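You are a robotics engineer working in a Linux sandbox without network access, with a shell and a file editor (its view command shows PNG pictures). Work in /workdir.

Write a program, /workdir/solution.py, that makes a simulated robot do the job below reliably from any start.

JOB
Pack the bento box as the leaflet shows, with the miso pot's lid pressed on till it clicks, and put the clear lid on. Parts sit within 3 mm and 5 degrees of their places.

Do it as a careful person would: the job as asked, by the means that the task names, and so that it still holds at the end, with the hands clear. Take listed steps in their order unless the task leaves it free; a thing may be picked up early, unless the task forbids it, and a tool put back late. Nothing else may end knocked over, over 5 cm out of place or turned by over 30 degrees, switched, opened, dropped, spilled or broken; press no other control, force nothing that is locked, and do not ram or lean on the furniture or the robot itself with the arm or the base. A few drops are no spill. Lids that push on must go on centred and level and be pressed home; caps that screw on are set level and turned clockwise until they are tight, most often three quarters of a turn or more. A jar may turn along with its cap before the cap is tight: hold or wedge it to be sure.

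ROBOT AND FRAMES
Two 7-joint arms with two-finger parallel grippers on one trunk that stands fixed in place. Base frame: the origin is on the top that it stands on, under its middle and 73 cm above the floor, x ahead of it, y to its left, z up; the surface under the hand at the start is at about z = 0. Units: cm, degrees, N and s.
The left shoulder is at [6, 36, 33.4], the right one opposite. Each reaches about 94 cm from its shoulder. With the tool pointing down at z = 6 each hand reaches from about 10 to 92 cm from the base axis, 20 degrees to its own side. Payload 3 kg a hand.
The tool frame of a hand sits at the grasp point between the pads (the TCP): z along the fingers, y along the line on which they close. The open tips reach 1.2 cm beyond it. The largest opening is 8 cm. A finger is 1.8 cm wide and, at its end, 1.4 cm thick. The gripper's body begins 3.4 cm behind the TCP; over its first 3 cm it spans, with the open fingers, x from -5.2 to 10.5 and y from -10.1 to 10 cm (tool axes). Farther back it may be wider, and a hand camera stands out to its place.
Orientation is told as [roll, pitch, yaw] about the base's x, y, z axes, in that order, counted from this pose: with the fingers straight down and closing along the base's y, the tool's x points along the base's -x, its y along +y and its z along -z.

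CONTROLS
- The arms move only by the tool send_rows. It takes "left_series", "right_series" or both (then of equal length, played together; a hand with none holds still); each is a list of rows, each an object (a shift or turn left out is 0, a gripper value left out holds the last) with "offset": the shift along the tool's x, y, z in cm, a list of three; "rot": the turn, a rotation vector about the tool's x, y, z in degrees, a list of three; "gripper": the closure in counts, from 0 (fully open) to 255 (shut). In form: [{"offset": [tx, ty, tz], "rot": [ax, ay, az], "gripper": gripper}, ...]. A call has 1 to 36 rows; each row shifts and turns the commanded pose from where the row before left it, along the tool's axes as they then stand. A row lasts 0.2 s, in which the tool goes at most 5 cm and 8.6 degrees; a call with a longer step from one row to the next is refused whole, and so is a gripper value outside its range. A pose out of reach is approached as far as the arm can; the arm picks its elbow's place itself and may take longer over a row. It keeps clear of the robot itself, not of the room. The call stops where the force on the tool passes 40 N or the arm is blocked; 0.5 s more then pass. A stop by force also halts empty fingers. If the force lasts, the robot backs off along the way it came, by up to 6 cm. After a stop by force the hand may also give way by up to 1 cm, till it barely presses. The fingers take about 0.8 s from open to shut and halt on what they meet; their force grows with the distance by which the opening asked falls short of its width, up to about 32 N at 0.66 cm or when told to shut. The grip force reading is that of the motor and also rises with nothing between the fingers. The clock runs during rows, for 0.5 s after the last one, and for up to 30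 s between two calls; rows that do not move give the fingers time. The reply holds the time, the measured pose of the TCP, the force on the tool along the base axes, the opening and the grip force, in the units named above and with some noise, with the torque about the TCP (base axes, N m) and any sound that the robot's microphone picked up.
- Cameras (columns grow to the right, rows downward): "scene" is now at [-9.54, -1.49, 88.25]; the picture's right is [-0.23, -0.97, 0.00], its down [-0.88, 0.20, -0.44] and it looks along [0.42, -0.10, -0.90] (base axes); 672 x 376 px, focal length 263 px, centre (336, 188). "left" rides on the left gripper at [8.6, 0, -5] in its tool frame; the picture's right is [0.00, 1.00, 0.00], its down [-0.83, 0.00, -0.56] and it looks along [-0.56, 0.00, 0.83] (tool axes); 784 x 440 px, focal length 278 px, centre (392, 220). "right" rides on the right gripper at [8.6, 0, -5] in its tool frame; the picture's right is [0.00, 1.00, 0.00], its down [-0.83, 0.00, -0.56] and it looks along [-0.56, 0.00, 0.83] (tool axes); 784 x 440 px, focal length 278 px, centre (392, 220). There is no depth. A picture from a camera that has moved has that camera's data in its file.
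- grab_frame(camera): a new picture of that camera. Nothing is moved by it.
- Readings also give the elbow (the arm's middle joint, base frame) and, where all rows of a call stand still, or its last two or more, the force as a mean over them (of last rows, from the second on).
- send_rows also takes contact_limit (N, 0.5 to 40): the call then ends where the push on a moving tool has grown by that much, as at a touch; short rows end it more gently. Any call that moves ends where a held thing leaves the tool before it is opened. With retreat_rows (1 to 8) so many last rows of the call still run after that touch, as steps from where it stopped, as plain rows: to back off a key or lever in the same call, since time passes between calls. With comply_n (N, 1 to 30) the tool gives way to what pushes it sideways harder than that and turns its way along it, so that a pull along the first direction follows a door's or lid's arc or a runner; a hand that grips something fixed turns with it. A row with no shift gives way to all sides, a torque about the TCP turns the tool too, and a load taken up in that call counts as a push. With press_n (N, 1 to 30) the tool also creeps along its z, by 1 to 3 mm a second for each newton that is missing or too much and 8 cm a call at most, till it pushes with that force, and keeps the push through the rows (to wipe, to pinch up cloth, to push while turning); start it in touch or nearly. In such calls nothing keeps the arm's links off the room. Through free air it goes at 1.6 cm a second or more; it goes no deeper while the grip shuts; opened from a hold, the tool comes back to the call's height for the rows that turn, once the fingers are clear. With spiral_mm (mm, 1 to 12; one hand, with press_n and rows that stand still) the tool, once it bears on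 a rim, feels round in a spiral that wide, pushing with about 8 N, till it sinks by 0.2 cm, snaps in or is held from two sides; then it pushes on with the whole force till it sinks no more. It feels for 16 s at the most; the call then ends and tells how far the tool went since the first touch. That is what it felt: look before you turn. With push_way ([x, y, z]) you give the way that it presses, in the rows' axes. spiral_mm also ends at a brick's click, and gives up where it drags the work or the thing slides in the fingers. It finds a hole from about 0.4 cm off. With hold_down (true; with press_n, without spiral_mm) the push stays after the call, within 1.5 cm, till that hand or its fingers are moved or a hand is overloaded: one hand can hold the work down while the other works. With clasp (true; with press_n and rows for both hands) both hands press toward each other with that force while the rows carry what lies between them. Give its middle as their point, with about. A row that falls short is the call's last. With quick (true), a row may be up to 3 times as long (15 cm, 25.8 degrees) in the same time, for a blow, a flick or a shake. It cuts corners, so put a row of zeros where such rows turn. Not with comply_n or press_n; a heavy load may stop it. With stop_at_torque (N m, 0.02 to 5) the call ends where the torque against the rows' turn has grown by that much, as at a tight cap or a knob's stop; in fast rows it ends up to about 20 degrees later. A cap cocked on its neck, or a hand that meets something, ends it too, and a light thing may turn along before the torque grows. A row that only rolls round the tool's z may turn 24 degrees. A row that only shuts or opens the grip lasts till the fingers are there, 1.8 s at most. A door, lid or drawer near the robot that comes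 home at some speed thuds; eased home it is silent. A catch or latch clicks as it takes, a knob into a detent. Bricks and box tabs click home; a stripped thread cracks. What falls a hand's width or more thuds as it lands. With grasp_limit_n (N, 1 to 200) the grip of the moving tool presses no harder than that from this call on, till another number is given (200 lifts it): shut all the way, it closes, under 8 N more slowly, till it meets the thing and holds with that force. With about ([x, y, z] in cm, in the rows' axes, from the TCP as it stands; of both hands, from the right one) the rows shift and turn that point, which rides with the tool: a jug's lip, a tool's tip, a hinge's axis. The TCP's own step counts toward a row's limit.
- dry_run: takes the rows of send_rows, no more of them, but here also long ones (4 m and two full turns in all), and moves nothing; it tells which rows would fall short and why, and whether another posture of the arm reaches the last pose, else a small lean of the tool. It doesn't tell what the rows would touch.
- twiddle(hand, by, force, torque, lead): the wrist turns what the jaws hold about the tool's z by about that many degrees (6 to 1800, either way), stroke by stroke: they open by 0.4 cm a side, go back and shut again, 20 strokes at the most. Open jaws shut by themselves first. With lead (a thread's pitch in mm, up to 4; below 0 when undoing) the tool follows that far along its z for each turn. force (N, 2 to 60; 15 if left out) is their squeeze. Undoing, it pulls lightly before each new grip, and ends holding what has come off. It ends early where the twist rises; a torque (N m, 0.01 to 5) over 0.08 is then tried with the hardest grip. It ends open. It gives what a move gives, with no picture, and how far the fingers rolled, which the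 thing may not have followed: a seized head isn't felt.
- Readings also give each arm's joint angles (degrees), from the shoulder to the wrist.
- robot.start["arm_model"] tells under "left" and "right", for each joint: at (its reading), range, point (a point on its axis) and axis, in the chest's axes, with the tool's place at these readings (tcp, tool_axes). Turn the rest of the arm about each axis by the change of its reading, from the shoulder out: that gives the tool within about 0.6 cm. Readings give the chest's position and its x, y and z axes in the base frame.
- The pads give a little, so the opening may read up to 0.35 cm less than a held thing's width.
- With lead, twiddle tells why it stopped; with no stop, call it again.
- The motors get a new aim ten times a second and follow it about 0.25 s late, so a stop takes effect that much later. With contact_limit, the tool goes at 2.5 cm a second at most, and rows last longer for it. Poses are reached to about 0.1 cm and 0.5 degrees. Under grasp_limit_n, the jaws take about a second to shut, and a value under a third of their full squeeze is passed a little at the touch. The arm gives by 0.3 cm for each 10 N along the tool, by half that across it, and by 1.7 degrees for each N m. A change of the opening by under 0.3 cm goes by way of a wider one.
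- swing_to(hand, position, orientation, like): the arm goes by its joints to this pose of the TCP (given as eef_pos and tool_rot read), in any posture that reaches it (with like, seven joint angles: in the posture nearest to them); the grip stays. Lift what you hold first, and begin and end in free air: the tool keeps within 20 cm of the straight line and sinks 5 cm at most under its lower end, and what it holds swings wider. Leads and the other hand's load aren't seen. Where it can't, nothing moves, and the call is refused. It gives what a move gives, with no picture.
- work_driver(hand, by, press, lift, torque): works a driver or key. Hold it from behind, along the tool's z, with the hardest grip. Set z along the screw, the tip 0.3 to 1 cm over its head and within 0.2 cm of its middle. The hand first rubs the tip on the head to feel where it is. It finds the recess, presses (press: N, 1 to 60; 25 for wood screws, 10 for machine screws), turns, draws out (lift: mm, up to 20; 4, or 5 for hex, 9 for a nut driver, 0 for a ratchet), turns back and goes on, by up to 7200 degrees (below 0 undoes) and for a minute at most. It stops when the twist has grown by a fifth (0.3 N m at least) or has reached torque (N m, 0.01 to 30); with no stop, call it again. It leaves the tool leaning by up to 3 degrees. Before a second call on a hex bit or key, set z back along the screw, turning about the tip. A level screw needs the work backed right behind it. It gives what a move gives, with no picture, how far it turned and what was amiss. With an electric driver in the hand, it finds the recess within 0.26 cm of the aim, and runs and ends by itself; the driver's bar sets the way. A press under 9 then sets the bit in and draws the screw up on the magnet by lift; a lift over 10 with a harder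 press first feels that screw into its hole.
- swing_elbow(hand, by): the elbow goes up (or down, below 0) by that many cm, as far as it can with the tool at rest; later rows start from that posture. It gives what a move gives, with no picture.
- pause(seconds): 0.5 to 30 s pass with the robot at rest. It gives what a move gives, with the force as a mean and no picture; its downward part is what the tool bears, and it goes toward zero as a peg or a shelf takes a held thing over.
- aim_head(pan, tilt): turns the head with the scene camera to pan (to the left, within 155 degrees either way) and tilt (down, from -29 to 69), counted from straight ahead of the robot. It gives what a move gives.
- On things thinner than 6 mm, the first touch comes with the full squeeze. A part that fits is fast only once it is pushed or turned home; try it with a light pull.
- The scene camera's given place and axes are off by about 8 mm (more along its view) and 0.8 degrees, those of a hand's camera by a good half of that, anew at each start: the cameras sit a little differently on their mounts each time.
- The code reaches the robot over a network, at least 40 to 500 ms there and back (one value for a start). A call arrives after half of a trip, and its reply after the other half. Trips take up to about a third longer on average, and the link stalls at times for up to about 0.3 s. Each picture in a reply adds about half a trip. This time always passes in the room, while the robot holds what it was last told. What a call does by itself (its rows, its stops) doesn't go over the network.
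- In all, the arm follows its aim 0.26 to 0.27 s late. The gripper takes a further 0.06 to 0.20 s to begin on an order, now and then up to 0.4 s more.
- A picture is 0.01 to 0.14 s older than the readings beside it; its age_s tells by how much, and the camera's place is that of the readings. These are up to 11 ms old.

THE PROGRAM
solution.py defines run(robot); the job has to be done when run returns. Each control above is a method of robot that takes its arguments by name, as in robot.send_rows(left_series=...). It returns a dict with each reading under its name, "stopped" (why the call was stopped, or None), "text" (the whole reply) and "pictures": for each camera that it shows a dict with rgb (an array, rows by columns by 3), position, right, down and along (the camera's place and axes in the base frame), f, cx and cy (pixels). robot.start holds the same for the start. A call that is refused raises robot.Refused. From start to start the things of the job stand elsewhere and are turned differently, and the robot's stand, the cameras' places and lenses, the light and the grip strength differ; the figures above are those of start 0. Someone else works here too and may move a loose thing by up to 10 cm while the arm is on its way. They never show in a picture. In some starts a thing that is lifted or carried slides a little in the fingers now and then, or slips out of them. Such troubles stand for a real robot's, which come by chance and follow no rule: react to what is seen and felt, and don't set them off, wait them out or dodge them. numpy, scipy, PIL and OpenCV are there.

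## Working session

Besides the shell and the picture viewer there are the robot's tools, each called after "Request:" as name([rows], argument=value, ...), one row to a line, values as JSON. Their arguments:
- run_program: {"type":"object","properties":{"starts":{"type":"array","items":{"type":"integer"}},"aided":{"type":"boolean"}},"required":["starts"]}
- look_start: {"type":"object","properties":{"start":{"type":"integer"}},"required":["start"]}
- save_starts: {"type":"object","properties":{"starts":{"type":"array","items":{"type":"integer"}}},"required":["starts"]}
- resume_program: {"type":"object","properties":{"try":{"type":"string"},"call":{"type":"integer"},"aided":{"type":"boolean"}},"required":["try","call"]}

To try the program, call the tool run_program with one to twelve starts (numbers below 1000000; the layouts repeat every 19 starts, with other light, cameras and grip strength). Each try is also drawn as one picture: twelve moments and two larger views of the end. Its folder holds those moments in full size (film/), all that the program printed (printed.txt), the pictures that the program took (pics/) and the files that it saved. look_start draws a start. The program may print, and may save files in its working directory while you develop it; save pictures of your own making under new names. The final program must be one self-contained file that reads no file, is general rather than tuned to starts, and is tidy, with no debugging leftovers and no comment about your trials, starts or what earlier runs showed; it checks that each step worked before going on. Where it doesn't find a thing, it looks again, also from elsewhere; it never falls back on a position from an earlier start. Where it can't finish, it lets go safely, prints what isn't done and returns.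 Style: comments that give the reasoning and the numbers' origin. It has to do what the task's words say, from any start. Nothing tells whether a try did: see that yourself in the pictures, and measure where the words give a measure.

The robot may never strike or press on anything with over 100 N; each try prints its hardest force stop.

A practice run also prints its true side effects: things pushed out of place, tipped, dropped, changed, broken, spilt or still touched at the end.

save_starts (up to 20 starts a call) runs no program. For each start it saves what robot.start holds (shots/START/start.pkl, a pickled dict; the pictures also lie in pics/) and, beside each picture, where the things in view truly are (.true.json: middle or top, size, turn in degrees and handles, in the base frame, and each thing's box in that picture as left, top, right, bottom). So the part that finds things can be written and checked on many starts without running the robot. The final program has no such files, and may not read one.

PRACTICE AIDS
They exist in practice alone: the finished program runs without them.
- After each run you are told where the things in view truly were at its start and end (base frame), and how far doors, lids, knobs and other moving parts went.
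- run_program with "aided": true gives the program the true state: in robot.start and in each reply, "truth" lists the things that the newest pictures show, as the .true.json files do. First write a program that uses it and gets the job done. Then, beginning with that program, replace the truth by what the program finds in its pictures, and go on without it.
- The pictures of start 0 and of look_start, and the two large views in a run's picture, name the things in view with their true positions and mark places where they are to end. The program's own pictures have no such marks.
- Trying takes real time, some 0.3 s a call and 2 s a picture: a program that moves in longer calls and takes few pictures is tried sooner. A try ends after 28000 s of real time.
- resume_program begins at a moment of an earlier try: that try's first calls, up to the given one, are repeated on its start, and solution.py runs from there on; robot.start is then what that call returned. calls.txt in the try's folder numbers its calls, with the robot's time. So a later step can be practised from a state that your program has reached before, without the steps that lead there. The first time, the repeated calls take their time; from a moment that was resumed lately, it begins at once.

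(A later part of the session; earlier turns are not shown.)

View /workdir/runs/021_start0/film.png

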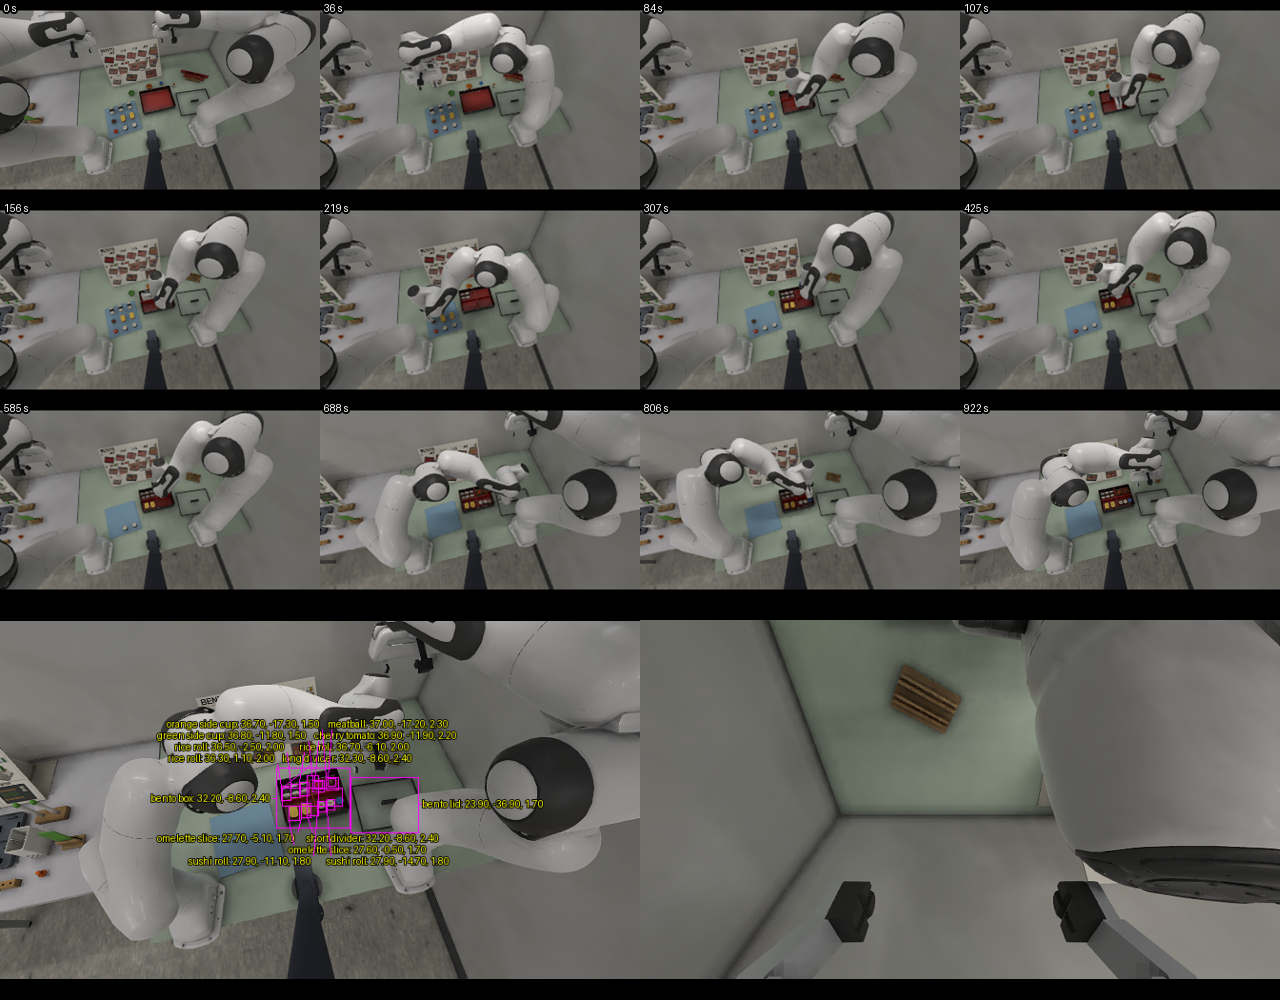

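```bash
cd /workdir; grep -l "left the tool" runs/0*/notes.txt; grep -vE "\[pic|  box |  rim|^found|   see|slot|   shut|   down|carried|still" runs/021_start2/notes.txt | cut -c1-165 | awk 'NR>6' | head -120
```

```text
runs/018_start1/notes.txt
runs/018_start3/notes.txt
runs/018_start4/notes.txt
runs/021_start0/notes.txt
runs/021_start2/notes.txt
runs/021_start5/notes.txt
RESULT long divider true [ 0.1  -0.    0.   -0.47] tilt 0 top 4.3
BRING short divider [  42.47  -36.48    1.   -101.45] right [ 42.47 -36.48   4.3   78.55   0.     0.  ] 1.80 put [31.26 -4.63  3.8   2.47  0.    0.  ] True 29.80
   ends err [-0.15  0.14  0.    0.47]
   hover [ 0.06 -0.02  0.   -0.07] 1.00
   BLOCKED [ 0.3  -0.03  3.69 -0.37  0.2   0.3 ]
   BLOCKED [ 0.17  0.21  3.85  0.12  0.   -0.1 ]
   touched 4.32 0
   pressed 4.32 0
RESULT short divider true [ 0.    0.1   0.   -0.27] tilt 0 top 4.3
BRING rice roll [ 31.64  15.48   0.8  -86.28] right [31.64 15.48  4.1  93.72  0.    0.  ] 6.40 put [35.55  5.22  3.8  92.27  0.    0.  ] True 26.10
RESULT rice roll [-0.09 -0.11] 0.14 0.6 true [-0.03 -0.02  0.   -0.22] tilt 0 top 3.5
BRING rice roll [ 31.45  21.97   0.8  -85.79] right [31.45 21.97  4.1  94.21  0.    0.  ] 6.40 put [35.72  1.61  3.8  92.22  0.    0.  ] True 32.90
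RESULT rice roll [ 0.05 -0.14] 0.15 0.0 true [ 0.07 -0.07  0.   -0.21] tilt 0 top 3.5
BRING rice roll [ 31.26  28.53   0.8  -88.17] right [31.26 28.53  4.1  91.83  0.    0.  ] 6.40 put [35.85 -2.    3.8  92.21  0.    0.  ] True 38.40
RESULT rice roll [ 0.13 -0.08] 0.15 0.1 true [ 0.17 -0.11  0.    0.73] tilt 0 top 3.5
BRING omelette slice [ 23.53  15.22   0.8  -88.78] right [23.53 15.22  3.65 91.22  0.    0.  ] 6.20 put [26.78  3.57  3.35 92.27  0.    0.  ] True 7.10
RESULT omelette slice [-0.05  0.12] 0.13 1.3 true [ 0.    0.16  0.   -0.51] tilt 0 top 2.9
BRING omelette slice [ 23.26  21.79   0.8  -88.4 ] right [23.26 21.79  3.65 91.6   0.    0.  ] 6.20 put [26.79 -1.    3.35 92.51  0.    0.  ] True 4.80
RESULT omelette slice [ 0.01 -0.  ] 0.01 1.4 true [0.08 0.07 0.   0.22] tilt 0 top 2.9
BRING orange side cup [ 49.94  -2.4    0.   -90.  ] right [49.94 -2.4   2.75  0.    0.    0.  ] 6.15 put [ 35.98 -12.94   3.25  92.78   0.     0.  ] True 10.90
RESULT orange side cup [-0.25 -0.13] 0.29 0.0 true [-0.25 -0.15  0.    0.  ] tilt 0 top 2.6
   NUDGE orange side cup [0.25 0.13] 0.0 touch [-0.14 -0.03 -0.04 -0.09  0.   -0.1 ]
RESULT orange side cup [-0.04  0.12] 0.12 0.0 true [-0.03  0.14  0.    0.  ] tilt 0 top 2.6
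BRING green side cup [ 48.43   7.7    0.   -90.  ] right [48.43  7.7   2.75  0.    0.    0.  ] 6.15 put [35.78 -7.57  3.25 93.12  0.    0.  ] True 12.30
RESULT green side cup [-0.18 -0.08] 0.20 0.0 true [-0.25 -0.06  0.    0.  ] tilt 0 top 2.6
   NUDGE green side cup [0.18 0.08] 0.0 touch [ 0.04  0.14  0.    0.12 -0.1  -0.2 ]
RESULT green side cup [-0.13 -0.12] 0.18 0.0 true [-0.15 -0.07  0.    0.  ] tilt 0 top 2.6
BRING meatball [ 23.12  28.5    0.8  -90.  ] right [ 23.12  28.5    3.25 120.     0.     0.  ] 4.50 put [ 36.24 -12.89   3.35  93.18   0.     0.  ] True 21.60
RESULT meatball [-0.44  0.15] 0.46 0.0 true [-0.43  0.14 -0.4   0.  ] tilt 10 top 4.1
   NUDGE meatball [ 0.42 -0.09] 0.0 touch [0.03 0.11 0.04 0.07 0.   0.  ]
RESULT meatball [-0.25  0.24] 0.35 0.0 true [-0.22  0.23  0.    0.  ] tilt 0 top 3.7
   NUDGE meatball [ 0.23 -0.18] 0.0 touch [-0.01 -0.12  0.02 -0.23  0.   -0.2 ]
RESULT meatball [-0.25  0.28] 0.38 0.0 true [-0.23  0.24  0.    0.  ] tilt 0 top 3.7
   NUDGE meatball [ 0.23 -0.22] 0.0 touch [-0.03  0.13  0.02  0.14 -0.1  -0.1 ]
RESULT meatball [-0.24  0.28] 0.37 0.0 true [-0.22  0.22  0.    0.  ] tilt 0 top 3.7
   NUDGE meatball [ 0.22 -0.22] 0.0 touch [-0.03  0.02  0.03 -0.27  0.2  -0.3 ]
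RESULT meatball [-0.25  0.33] 0.41 0.0 true [-0.22  0.34  0.    0.  ] tilt 0 top 3.7
   NUDGE meatball [ 0.23 -0.27] 0.0 touch [-0.03  0.09  0.03  0.07  0.1   0.2 ]
RESULT meatball [-0.43  0.25] 0.49 0.0 true [-0.42  0.25 -0.4   0.  ] tilt 10 top 4.1
   NUDGE meatball [ 0.41 -0.19] 0.0 touch [ 0.03 -0.14  0.03  0.12 -0.1   0.1 ]
RESULT meatball [-0.45  0.25] 0.51 0.0 true [-0.42  0.25 -0.4   0.  ] tilt 10 top 4.1
   NUDGE meatball [ 0.43 -0.19] 0.0 touch [ 0.12  0.03  0.03  0.11  0.3  -0.1 ]
RESULT meatball [-0.44  0.27] 0.51 0.0 true [-0.43  0.25 -0.3   0.  ] tilt 8 top 4.0
   NUDGE meatball [ 0.42 -0.21] 0.0 touch [-0.02 -0.02  0.04  0.34 -0.2   0.  ]
RESULT meatball [-0.35  0.39] 0.52 0.0 true [-0.32  0.34  0.    0.  ] tilt 0 top 3.7
   NUDGE meatball [ 0.33 -0.33] 0.0 touch [ 0.02  0.12  0.02 -0.22  0.2   0.1 ]
RESULT meatball [-0.27 -0.12] 0.33 0.0 true [-0.25 -0.16 -0.8   0.  ] tilt 26 top 4.4
   NUDGE meatball [0.25 0.18] 0.0 touch [ 0.08  0.    0.08 -0.08  0.3   0.1 ]
RESULT meatball [-0.23 -0.14] 0.32 0.0 true [-0.15 -0.27 -0.8   0.  ] tilt 26 top 4.4
   NUDGE meatball [0.21 0.2 ] 0.0 touch [-0.04 -0.03  0.1  -0.08  0.1   0.  ]
RESULT meatball [-0.23 -0.16] 0.34 0.0 true [-0.16 -0.26 -0.8   0.  ] tilt 26 top 4.4
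   NUDGE meatball [0.21 0.22] 0.0 touch [ 0.03 -0.06  0.07 -0.14  0.   -0.2 ]
RESULT meatball [-0.18 -0.19] 0.34 0.0 true [-0.16 -0.26 -0.8   0.  ] tilt 26 top 4.4
   NUDGE meatball [0.16 0.25] 0.0 touch [-0.09  0.13  0.09  0.1   0.3  -0.1 ]
RESULT meatball [-0.21 -0.2 ] 0.36 0.0 true [-0.15 -0.26 -0.8   0.  ] tilt 26 top 4.4
   NUDGE meatball [0.19 0.26] 0.0 touch [ 0.08  0.    0.08  0.04 -0.2   0.2 ]
RESULT meatball [-0.19 -0.2 ] 0.35 0.0 true [-0.15 -0.27 -0.8   0.  ] tilt 26 top 4.4
   NUDGE meatball [0.17 0.26] 0.0 touch [ 0.03  0.04  0.09 -0.41 -0.3  -0.1 ]
RESULT meatball [-0.19 -0.24] 0.39 0.0 true [-0.16 -0.37 -0.8   0.  ] tilt 26 top 4.4
   NUDGE meatball [0.17 0.3 ] 0.0 touch [ 0.1   0.01  0.09  0.12  0.1  -0.2 ]
RESULT meatball [-0.19 -0.25] 0.40 0.0 true [-0.16 -0.36 -0.8   0.  ] tilt 26 top 4.4
   NUDGE meatball [0.17 0.31] 0.0 touch [-0.12 -0.02  0.09  0.04  0.    0.1 ]
RESULT meatball [-0.2 -0.3] 0.44 0.0 true [-0.16 -0.37 -0.8   0.  ] tilt 26 top 4.4
   NUDGE meatball [0.18 0.35] 0.0 touch [ 0.03  0.02  0.09 -0.08 -0.1   0.  ]
RESULT meatball [-0.2  -0.29] 0.44 0.0 true [-0.16 -0.36 -0.8   0.  ] tilt 26 top 4.4
   NUDGE meatball [0.18 0.35] 0.0 touch [-0.    0.12  0.08  0.06  0.2   0.3 ]
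RESULT meatball [-0.24 -0.39] 0.55 0.0 true [-0.16 -0.47 -0.8   0.  ] tilt 26 top 4.4
   NUDGE meatball [0.22 0.45] 0.0 touch [-0.01 -0.05  0.09 -0.17  0.2   0.  ]
RESULT meatball [-0.25 -0.42] 0.58 0.0 true [-0.27 -0.45 -0.8   0.  ] tilt 26 top 4.4
   NUDGE meatball [0.23 0.48] 0.0 touch [ 0.07  0.04  0.1  -0.13 -0.2  -0.1 ]
RESULT meatball [-0.27 -0.47] 0.63 0.0 true [-0.27 -0.56 -0.8   0.  ] tilt 26 top 4.4
   NUDGE meatball [0.25 0.52] 0.0 touch [ 0.02 -0.14  0.09 -0.26  0.   -0.2 ]
RESULT meatball [-0.27 -0.47] 0.63 0.0 true [-0.27 -0.56 -0.8   0.  ] tilt 26 top 4.4
   NUDGE meatball [0.25 0.52] 0.0 touch [-0.02  0.06  0.09  0.01 -0.5   0.2 ]
RESULT meatball [-0.3  -0.49] 0.66 0.0 true [-0.27 -0.56 -0.8   0.  ] tilt 26 top 4.4
   NUDGE meatball [0.28 0.55] 0.0 touch [ 0.11 -0.01  0.07  0.16  0.    0.  ]
RESULT meatball [-0.35 -0.6 ] 0.78 0.0 true [-0.37 -0.66 -0.8   0.  ] tilt 26 top 4.4
   NUDGE meatball [0.33 0.66] 0.0 touch [ 0.01 -0.08  0.08 -0.01  0.    0.1 ]
RESULT meatball [-0.37 -0.6 ] 0.79 0.0 true [-0.37 -0.66 -0.8   0.  ] tilt 26 top 4.4
   NUDGE meatball [0.35 0.66] 0.0 touch [-0.02 -0.05  0.1  -0.23  0.    0.2 ]
RESULT meatball [-0.46 -0.76] 0.97 0.0 true [-0.49 -0.85 -0.8   0.  ] tilt 26 top 4.4
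   NUDGE meatball [0.44 0.82] 0.0 touch [ 0.07  0.04  0.08 -0.27  0.3   0.3 ]
RESULT meatball [-0.47 -0.76] 0.98 0.0 true [-0.39 -0.86 -0.8   0.  ] tilt 26 top 4.4
   NUDGE meatball [0.45 0.82] 0.0 touch [-0.06  0.    0.09  0.12 -0.1  -0.2 ]
RESULT meatball [-0.46 -0.82] 1.02 0.0 true [-0.39 -0.95 -0.8   0.  ] tilt 26 top 4.4
   NUDGE meatball [0.44 0.88] 0.0 touch [ 0.02 -0.01  0.06  0.03  0.    0.2 ]
RESULT meatball [-0.44 -0.23] 0.53 0.0 true [-0.36 -0.24  0.    0.  ] tilt 0 top 3.7
   NUDGE meatball [0.42 0.29] 0.0 touch [0.04 0.   0.01 0.01 0.1  0.  ]
RESULT meatball [-0.44 -0.85] 1.05 0.0 true [-0.39 -0.95 -0.8   0.  ] tilt 26 top 4.4
   NUDGE meatball [0.42 0.91] 0.0 touch [ 0.12 -0.03  0.07  0.16  0.2  -0.1 ]
RESULT meatball [-0.44 -0.86] 1.06 0.0 true [-0.39 -0.97 -0.8   0.  ] tilt 26 top 4.4
   NUDGE meatball [0.42 0.92] 0.0 touch [0.06 0.02 0.1  0.04 0.1  0.3 ]
RESULT meatball [-0.43 -0.91] 1.10 0.0 true [-0.39 -0.96 -0.8   0.  ] tilt 26 top 4.4
   NUDGE meatball [0.41 0.97] 0.0 touch [0.02 0.13 0.08 0.19 0.1  0.  ]
RESULT meatball [-0.55 -0.42] 0.74 0.0 true [-0.56 -0.44 -0.4   0.  ] tilt 10 top 4.1
   NUDGE meatball [0.53 0.48] 0.0 touch [ 0.05  0.01  0.03 -0.07  0.2  -0.1 ]
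RESULT meatball [-0.64 -0.35] 0.76 0.0 true [-0.66 -0.34 -0.4   0.  ] tilt 10 top 4.1
   NUDGE meatball [0.62 0.41] 0.0 touch [-0.03 -0.04  0.06  0.11  0.   -0.1 ]
RESULT meatball [-0.68 -0.31] 0.77 0.0 true [-0.66 -0.34 -0.4   0.  ] tilt 10 top 4.1
   NUDGE meatball [0.66 0.37] 0.0 touch [-0.08  0.01  0.06  0.    0.1   0.2 ]
RESULT meatball [-0.69 -0.36] 0.81 0.0 true [-0.66 -0.33 -0.4   0.  ] tilt 10 top 4.1
   NUDGE meatball [0.67 0.42] 0.0 touch [ 0.05  0.09  0.05  0.16 -0.1   0.2 ]
RESULT meatball [-0.47 -0.23] 0.55 0.0 true [-0.45 -0.25  0.    0.  ] tilt 0 top 3.7
   NUDGE meatball [0.45 0.29] 0.0 touch [ 0.07  0.06  0.04 -0.06  0.    0.1 ]
RESULT meatball [-0.48 -0.83] 1.04 0.0 true [-0.49 -0.95 -0.8   0.  ] tilt 26 top 4.4
   NUDGE meatball [0.46 0.89] 0.0 touch [ 0.13 -0.02  0.09 -0.36  0.    0.1 ]
RESULT meatball [-0.5  -0.91] 1.12 0.0 true [-0.5  -1.04 -0.8   0.  ] tilt 26 top 4.4
   NUDGE meatball [0.48 0.97] 0.0 touch [0.16 0.06 0.08 0.08 0.2  0.5 ]
RESULT meatball [-0.39 -0.38] 0.60 0.0 true [-0.36 -0.36  0.    0.  ] tilt 0 top 3.7
   NUDGE meatball [0.37 0.43] 0.0 touch [-0.01 -0.03  0.01 -0.   -0.2  -0.1 ]
RESULT meatball [-0.4  -0.33] 0.57 0.0 true [-0.36 -0.35  0.    0.  ] tilt 0 top 3.7
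   NUDGE meatball [0.38 0.39] 0.0 touch [ 0.04  0.01  0.01 -0.44 -0.1   0.2 ]
RESULT meatball [-0.34 -0.3 ] 0.51 0.0 true [-0.26 -0.36  0.    0.  ] tilt 0 top 3.7
   NUDGE meatball [0.32 0.35] 0.0 touch [-0.    0.04  0.02 -0.36 -0.1   0.1 ]
RESULT meatball [-0.31 -0.29] 0.49 0.0 true [-0.26 -0.36  0.    0.  ] tilt 0 top 3.7
   NUDGE meatball [0.29 0.35] 0.0 touch [ 0.03 -0.    0.01 -0.16  0.2   0.1 ]
RESULT meatball [-0.43 -0.36] 0.61 0.0 true [-0.36 -0.35 -0.2   0.  ] tilt 5 top 3.9
   NUDGE meatball [0.41 0.42] 0.0 touch [ 0.1   0.03  0.04  0.14 -0.2  -0.1 ]
RESULT meatball [-0.3  -0.27] 0.47 0.0 true [-0.25 -0.26  0.    0.  ] tilt 0 top 3.7
   NUDGE meatball [0.28 0.33] 0.0 touch [ 0.05  0.08  0.03  0.1  -0.1  -0.1 ]
```

```bash
cd /workdir; for p in meatball "cherry tomato"; do for r in runs/018* runs/021*; do grep -A16 "BRING $p" $r/notes.txt | grep -E "shut|carried|down|RESULT|LOST" | head -4 | sed -E 's/RESULT [a-z ]*//; s/ +/ /g' | tr '\n' ' ' | cut -c1-250; echo; done | grep .; echo; done; grep -h -B3 -A4 "left the tool" runs/018_start{1,3,4}/notes.txt runs/021_start{0,2}/notes.txt | grep -E "see|shut|LOST|FIND|BRING" | cut -c1-130
```

```text
 shut [-0.07 0.02 0.16 -0.1 -0.3 ] 2.75  LOST [ 29.08 19.65 9.39 114. -0.2 ] 1.70  shut [ 0.06 0.05 -0.03 0.4 -0.3 ] 2.84  carried 2.84 slide [ 0.04 0.1 -0.8 0. ] tilt 26 
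 shut [ 0.02 0.02 -0.07 -0.3 -0.3 ] 2.89  LOST [33.74 16.09 9.28 91.3 -0.3 ] 1.20  shut [-0.02 0.15 -0.03 0. 0. ] 2.75  carried 2.75 slide [ 0.06 0.17 -0.74 0. ] tilt 87 
 shut [-0.02 0.03 -0.03 0.4 -0.1 ] 2.96  carried 2.96 slide [ 5.26 4.61 16.91 0. ] tilt 0  down [ 0.02 0.03 0.13 0.01 -0.3 ] [0. 0.] 0.00 true [-0.1 0.1 0. 0. ] tilt 0 top 3.7 
 shut [0.02 0.01 0.14 0. 0.1 0.1 ] 2.95  carried 2.95 slide [ 0.13 -0.01 -0.05 0. ] tilt 1  down [ 0.02 -0.03 0.61 0.01 0. -0.1 ] [-0.07 0.22] 0.23 0.0 true [0.03 0.16 0. 0. ] tilt 0 top 3.7 
 shut [-0.12 -0.03 -0.08 -0.4 0.1 0. ] 2.96  carried 2.94 slide [-0.04 0.05 -0.47 0. ] tilt 6  down [ 0.01 -0.01 0.55 0.02 0.4 0.3 ] [-0.44 0.15] 0.46 0.0 true [-0.43 0.14 -0.4 0. ] tilt 10 top 4.1 
 shut [ 0.03 0.06 0.01 -0.2 -0.2 0.1 ] 3.06  carried 3.05 slide [0.14 0.08 0. 0. ] tilt 1  down [ 0.01 -0.01 0.54 -0.23 0. 0.5 ] [ 0.06 -0.09] 0.11 0.0 true [ 0.1 -0.17 0. 0. ] tilt 0 top 3.7 
 shut [ 0.06 0.06 -0.1 0. 0.4 0.1 ] 2.90  carried 2.92 slide [-0.16 -0.05 0. 0. ] tilt 0  down [-0.04 -0.08 0.54 0.11 0.2 0. ] [-0.13 -0.14] 0.19 0.0 true [-0.02 -0.19 0. 0. ] tilt 0 top 3.7 
 shut [ 0.04 -0.03 0.01 -0.1 0.3 0.1 ] 3.06  carried 3.02 slide [ 0.2 -0.05 -0.02 0. ] tilt 0  down [ 0.04 -0.07 0.54 -0.13 -0.2 0. ] [0.18 0.06] 0.19 0.0 true [0.3 0.06 0. 0. ] tilt 0 top 3.7 
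 shut [ 0.05 -0.11 0.06 0. -0.2 0.1 ] 2.93  carried 2.93 slide [ 0.05 -0.09 -0.01 0. ] tilt 1  down [-0.01 -0.05 0.54 -0.09 0.1 -0.1 ] [-0.17 -0.05] 0.17 0.0 true [-0.14 0.01 0. 0. ] tilt 0 top 3.7 

 shut [-0.03 -0. -0.05 -0.1 0.1 ] 2.71  down [-0.07 0.07 0.12 0. 0. ]  shut [-0.04 -0.01 -0.01 0.2 0.2 ] 2.61  carried 2.61 slide [0.2 0.04 0. 0. ] tilt 0 
 shut [ 0.19 0.11 0.07 -0.1 -0.1 ] 2.54  carried 2.54 slide [ 0.17 0.02 -0.05 0. ] tilt 3  down [ 0.04 -0.11 0.13 0.1 0.1 ] [ 0.04 -0.09] 0.32 true [ 0.08 -0.06 0. 0. ] tilt 0 top 3.5 
 shut [-0.05 0.14 0.26 0. -0.2 ] 2.39  shut [0.04 0.13 0.22 0.1 0. ] 2.43  LOST [26.85 35.34 6.77 45.1 -0.7 ] 1.53  shut [ 0.06 -0.07 -0.06 0.1 -0.1 ] 2.68 
 shut [-0.02 0.03 -0.03 0. 0.1 -0.2 ] 2.71  down [-0. -0.04 0.16 -0.3 0. 0.1 ]  shut [-0.1 -0.02 0.03 0.1 0.1 -0.4 ] 2.80  carried 2.80 slide [ 0.1 -0.02 0.03 0. ] tilt 0 
 shut [-0.04 -0.06 0. -0.2 0.1 0.1 ] 2.76  down [-0.04 -0.01 0. 0. 0. 0.2 ]  shut [ 0.04 0.09 -0.01 -0.1 -0.1 0.3 ] 2.81  carried 2.81 slide [-0.1 0.01 0.02 0. ] tilt 1 
 shut [-0.03 0.13 -0.04 -0.4 -0.2 0.1 ] 2.80  down [ 0.09 -0.01 0.08 0. 0. 0.1 ]  shut [ 0.02 -0. 0.04 -0.1 0. 0. ] 2.75  carried 2.75 slide [ 0.14 -0.04 -0.05 0. ] tilt 0 
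 shut [ 0.05 -0.01 -0.01 0. -0.3 0.1 ] 2.70  carried 2.70 slide [-0.12 -0.01 0.06 0. ] tilt 0  down [ 0.06 0.01 0.65 0.01 0.1 -0.2 ] [-0.11 -0.08] 0.13 0.0 true [-0.13 -0.14 0. 0. ] tilt 0 top 3.5 
 shut [ 0.05 -0.05 -0.08 -0.3 0.2 -0.2 ] 2.80  carried 2.80 slide [ 0.22 -0.04 -0.03 0. ] tilt 0  down [-0.07 0.01 0.63 0.31 0. 0. ] [0.02 0.04] 0.04 0.0 true [0.08 0. 0. 0. ] tilt 0 top 3.5 
 shut [ 0.08 -0.02 0.03 -0.1 0.2 0.1 ] 2.77  carried 2.77 slide [-0.01 0. 0.01 0. ] tilt 1  down [ 0.03 -0.01 0.64 0.04 0.3 0. ] [ 0.1 -0.04] 0.16 0.0 true [-0.02 0.02 0. 0. ] tilt 0 top 3.5 

   see meatball [ 25.09  29.5    0.8  -90.  ] 0.65 err [-0.11 -0.1   0.    0.  ]
   shut [-0.07  0.02  0.16 -0.1  -0.3 ] 2.75
   LOST [ 29.08  19.65   9.39 114.    -0.2 ] 1.70
   see rice roll [  38.96   22.6     0.8  -103.47] 0.99 err [-0.04 -0.1   0.   -0.47]
   shut [-0.05 -0.07 -0.01  0.17  0.  ] 4.94
   LOST [36.94 13.6   9.66 84.5  -0.5 ] 3.28
   see meatball [ 32.48  31.02   0.8  -90.  ] 0.64 err [-0.12 -0.08  0.    0.  ]
   shut [ 0.02  0.02 -0.07 -0.3  -0.3 ] 2.89
   LOST [33.74 16.09  9.28 91.3  -0.3 ] 1.20
   see cherry tomato [ 26.67  35.29   0.8  -90.  ] 0.95 err [-0.03 -0.01  0.    0.  ]
   shut [0.04 0.13 0.22 0.1  0.  ] 2.43
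   LOST [26.85 35.34  6.77 45.1  -0.7 ] 1.53
   see green side cup [ 41.55   9.36   0.   -90.  ] 0.95 err [ 0.15 -0.14  0.    0.  ]
   shut [0.04 0.06 0.03 0.   0.2  0.4 ] 4.74
   LOST [38.58 -3.32  8.93 90.7   0.1  -0.2 ] 2.99
   see sushi roll [ 15.9   21.51   0.8  -89.84] 0.79 err [-0.1   0.11  0.   -1.84]
   shut [ 0.05  0.05 -0.05  0.04  0.   -0.2 ] 3.08
   LOST [22.02  7.03  8.6  91.3  -0.3   0.  ] 1.37
   see sushi roll [ 17.98  18.14   0.8  -77.57] 0.74 err [-0.12  0.04  0.   -1.57]
   shut [-0.02  0.01 -0.02 -0.03 -0.1   0.1 ] 3.07
   LOST [ 20.62  10.74   8.39 100.5   -0.5    0.  ] 1.44
```

```bash
cd /workdir; python3 - <<'E'
import glob,re,numpy as np
for r in sorted(glob.glob('runs/018*')+glob.glob('runs/021*')):
    part=None;out=[]
    for l in open(r+'/notes.txt'):
        if l.startswith('BRING'): part=l[6:l.index('[')].strip()
        m=re.search(r'slide \[(.*?)\] tilt (\d+)',l)
        if m:
            v=np.array(m.group(1).split(),float)
            if np.abs(v[:3]).max()<3 and part not in('meatball',) and (np.abs(v[:3]).max()>.27 or abs(v[3])>2 or int(m.group(2))>1): out.append('%s %s t%s'%(part,v,m.group(2)))
    print(r,out)
E
grep -A22 "left the tool" runs/021_start0/notes.txt | grep -v "\[pic\|  box" | cut -c1-170;  grep -A12 "left the tool" runs/021_start2/notes.txt | grep -v "\[pic\|  box" | cut -c1-170; grep -c BLOCKED runs/021*/notes.txt; grep -h -B3 BLOCKED runs/021*/notes.txt | grep -v pic | cut -c1-120
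```

```text
runs/018_start1 ['sushi roll [ 0.22 -0.   -0.1  -5.78] t0', 'sushi roll [ 0.17 -0.02  0.05  2.15] t0']
runs/018_start10 []
runs/018_start15 []
runs/018_start3 ['long divider [ 0.12  0.03 -0.45  0.  ] t0', 'cherry tomato [ 0.17  0.02 -0.05  0.  ] t3']
runs/018_start4 []
runs/018_start7 []
runs/021_start0 []
runs/021_start2 ['short divider [-0.14  0.02 -0.42 -0.4 ] t0', 'short divider [-0.15  0.09 -0.35  0.3 ] t0', 'short divider [-0.11  0.02 -0.44 -0.3 ] t0']
runs/021_start5 ['omelette slice [ 0.09  0.04 -0.45 -0.2 ] t1']
runs/021_start6 []
runs/021_start8 []
runs/021_start9 ['short divider [-0.07 -0.03 -0.68  0.2 ] t0', 'sushi roll [ 0.12  0.01 -0.19 -3.04] t1']
   <240> stopped in row 10 (right hand): the held thing left the tool
   LOST [38.58 -3.32  8.93 90.7   0.1  -0.2 ] 2.99
   FIND green side cup [ 43.57   8.79   0.   -90.  ] 0.979141 err [ 0.17 -0.11  0.    0.  ]
BRING green side cup [ 43.57   8.79   0.   -90.  ] right [43.57  8.79  2.75  0.    0.    0.  ] 6.15 put [ 36.61 -11.85   3.25  91.02   0.     0.  ] True 13.30
   see green side cup [ 43.52   8.78   0.   -90.  ] 0.95 err [ 0.12 -0.12  0.    0.  ]
   shut [ 0.02  0.01 -0.06 -0.3   0.1  -0.3 ] 4.68
   carried 4.68 slide [-0.06 -0.04 -0.02  0.  ] tilt 0
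   down [ 0.    0.06  0.45  0.08  0.   -0.2 ]
   see green side cup [ 36.85 -11.94   0.5    1.59] 0.97 err [ 0.15 -0.04  0.    0.  ]
   rim [-0.01 -0.01  0.    0.06] 0.00
RESULT green side cup [ 0.12 -0.06] 0.13 0.0 true [ 0.12 -0.09  0.    0.  ] tilt 0 top 2.6
BRING meatball [ 21.2   24.36   0.8  -90.  ] right [ 21.2   24.36   3.25 105.     0.     0.  ] 4.50 put [ 37.1  -17.27   3.35  91.59   0.     0.  ] True 17.90
   <952> stopped in row 10 (right hand): the held thing left the tool
   LOST [22.02  7.03  8.6  91.3  -0.3   0.  ] 1.37
   FIND sushi roll [ 18.01  18.18   0.8  -76.95] 0.97 err [-0.09  0.08  0.   -0.95]
BRING sushi roll [ 18.01  18.18   0.8  -76.95] right [ 18.01  18.18   3.   103.05   0.     0.  ] 4.50 put [ 26.86 -10.75   2.7   93.05   0.     0.  ] True 7.60
   see sushi roll [ 17.98  18.14   0.8  -77.57] 0.74 err [-0.12  0.04  0.   -1.57]
   shut [-0.02  0.01 -0.02 -0.03 -0.1   0.1 ] 3.07
   <967> stopped in row 8 (right hand): the held thing left the tool
   LOST [ 20.62  10.74   8.39 100.5   -0.5    0.  ] 1.44
   FIND sushi roll [ 22.21   3.06   0.5  -90.  ] 0.00 err [-4.49 10.26  0.   -3.  ]
found bento lid [ 27.66 -34.09   0.   -90.4 ] 0.90 err [-0.04  0.11  0.   -0.4 ]
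found pot lid [ 42.8 -20.8   0.  -90. ] 0.9987428
found miso pot [ 45.86  -8.62   0.   -90.  ] 1.00 err [-0.04  0.08  0.    0.  ]
runs/021_start0/notes.txt:1
runs/021_start2/notes.txt:2
runs/021_start5/notes.txt:2
runs/021_start6/notes.txt:3
runs/021_start8/notes.txt:1
runs/021_start9/notes.txt:0
   slot (0.22, 4.35, 0) True [ 0.09  0.06  0.01 -0.3   0.1  -0.2 ]
   slot (0.14, 1.0, 0) False [ 0.12  0.12  2.98 -0.3   0.1  -0.2 ]
   BLOCKED [ 0.12  0.26  3.48 -0.3   0.1  -0.2 ]
--
   slot (0.22, 4.35, 0) True [ 0.06 -0.08 -0.02 -0.37  0.2   0.3 ]
   slot (0.14, 2.85, 0) False [ 0.16 -0.04  1.34 -0.37  0.2   0.3 ]
   BLOCKED [ 0.3  -0.03  3.69 -0.37  0.2   0.3 ]
--
   slot (0.22, 4.35, 0) False [-0.05  0.07  0.01  0.12 -0.    0.1 ]
   slot (0.14, 2.85, 0) False [ 0.04  0.08  1.5   0.12 -0.   -0.1 ]
   BLOCKED [ 0.17  0.21  3.85  0.12  0.   -0.1 ]
--
   slot (0.22, 4.35, 0) True [-0.07  0.01 -0.04 -0.11 -0.1   0.2 ]
   slot (0.14, 2.85, 0) False [-0.11  0.04  1.05 -0.11  0.    0.3 ]
   BLOCKED [-0.25  0.06  3.4  -0.11  0.    0.3 ]
--
   slot (0.22, 4.35, 0) True [-0.03  0.05  0.03 -0.36 -0.2   0.  ]
   slot (0.14, 2.85, 0) False [-0.08  0.05  1.07  0.34 -0.1   0.  ]
   BLOCKED [-0.24 -0.05  3.42  0.34 -0.1   0.  ]
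--
   slot (0.22, 4.35, 0) True [-0.01  0.03  0.04  0.4   0.3  -0.1 ]
   slot (0.14, 2.85, 0) False [ 0.06 -0.05  1.06  0.   -0.   -0.3 ]
   BLOCKED [ 0.2  -0.04  3.41  0.    0.   -0.3 ]
--
   slot (0.22, 4.35, 0) True [ 0.1   0.08  0.03 -0.06  0.    0.1 ]
   slot (0.14, 2.85, 0) False [ 0.11  0.08  1.15 -0.06  0.    0.  ]
   BLOCKED [ 0.25  0.21  3.5  -0.06  0.    0.  ]
--
   carried 3.02
   lid touch [0.07 0.01 0.53 0.08 0.   0.1 ]
   BLOCKED [0.07 0.01 0.53 0.08 0.   0.1 ]
--
   slot (0.22, 4.35, 0) True [-0.04  0.07  0.06  0.14 -0.1  -0.2 ]
   slot (0.14, 2.85, 0) False [ 0.03 -0.06  1.12  0.14  0.   -0.3 ]
   BLOCKED [ 0.17 -0.05  3.47  0.14  0.   -0.3 ]
```

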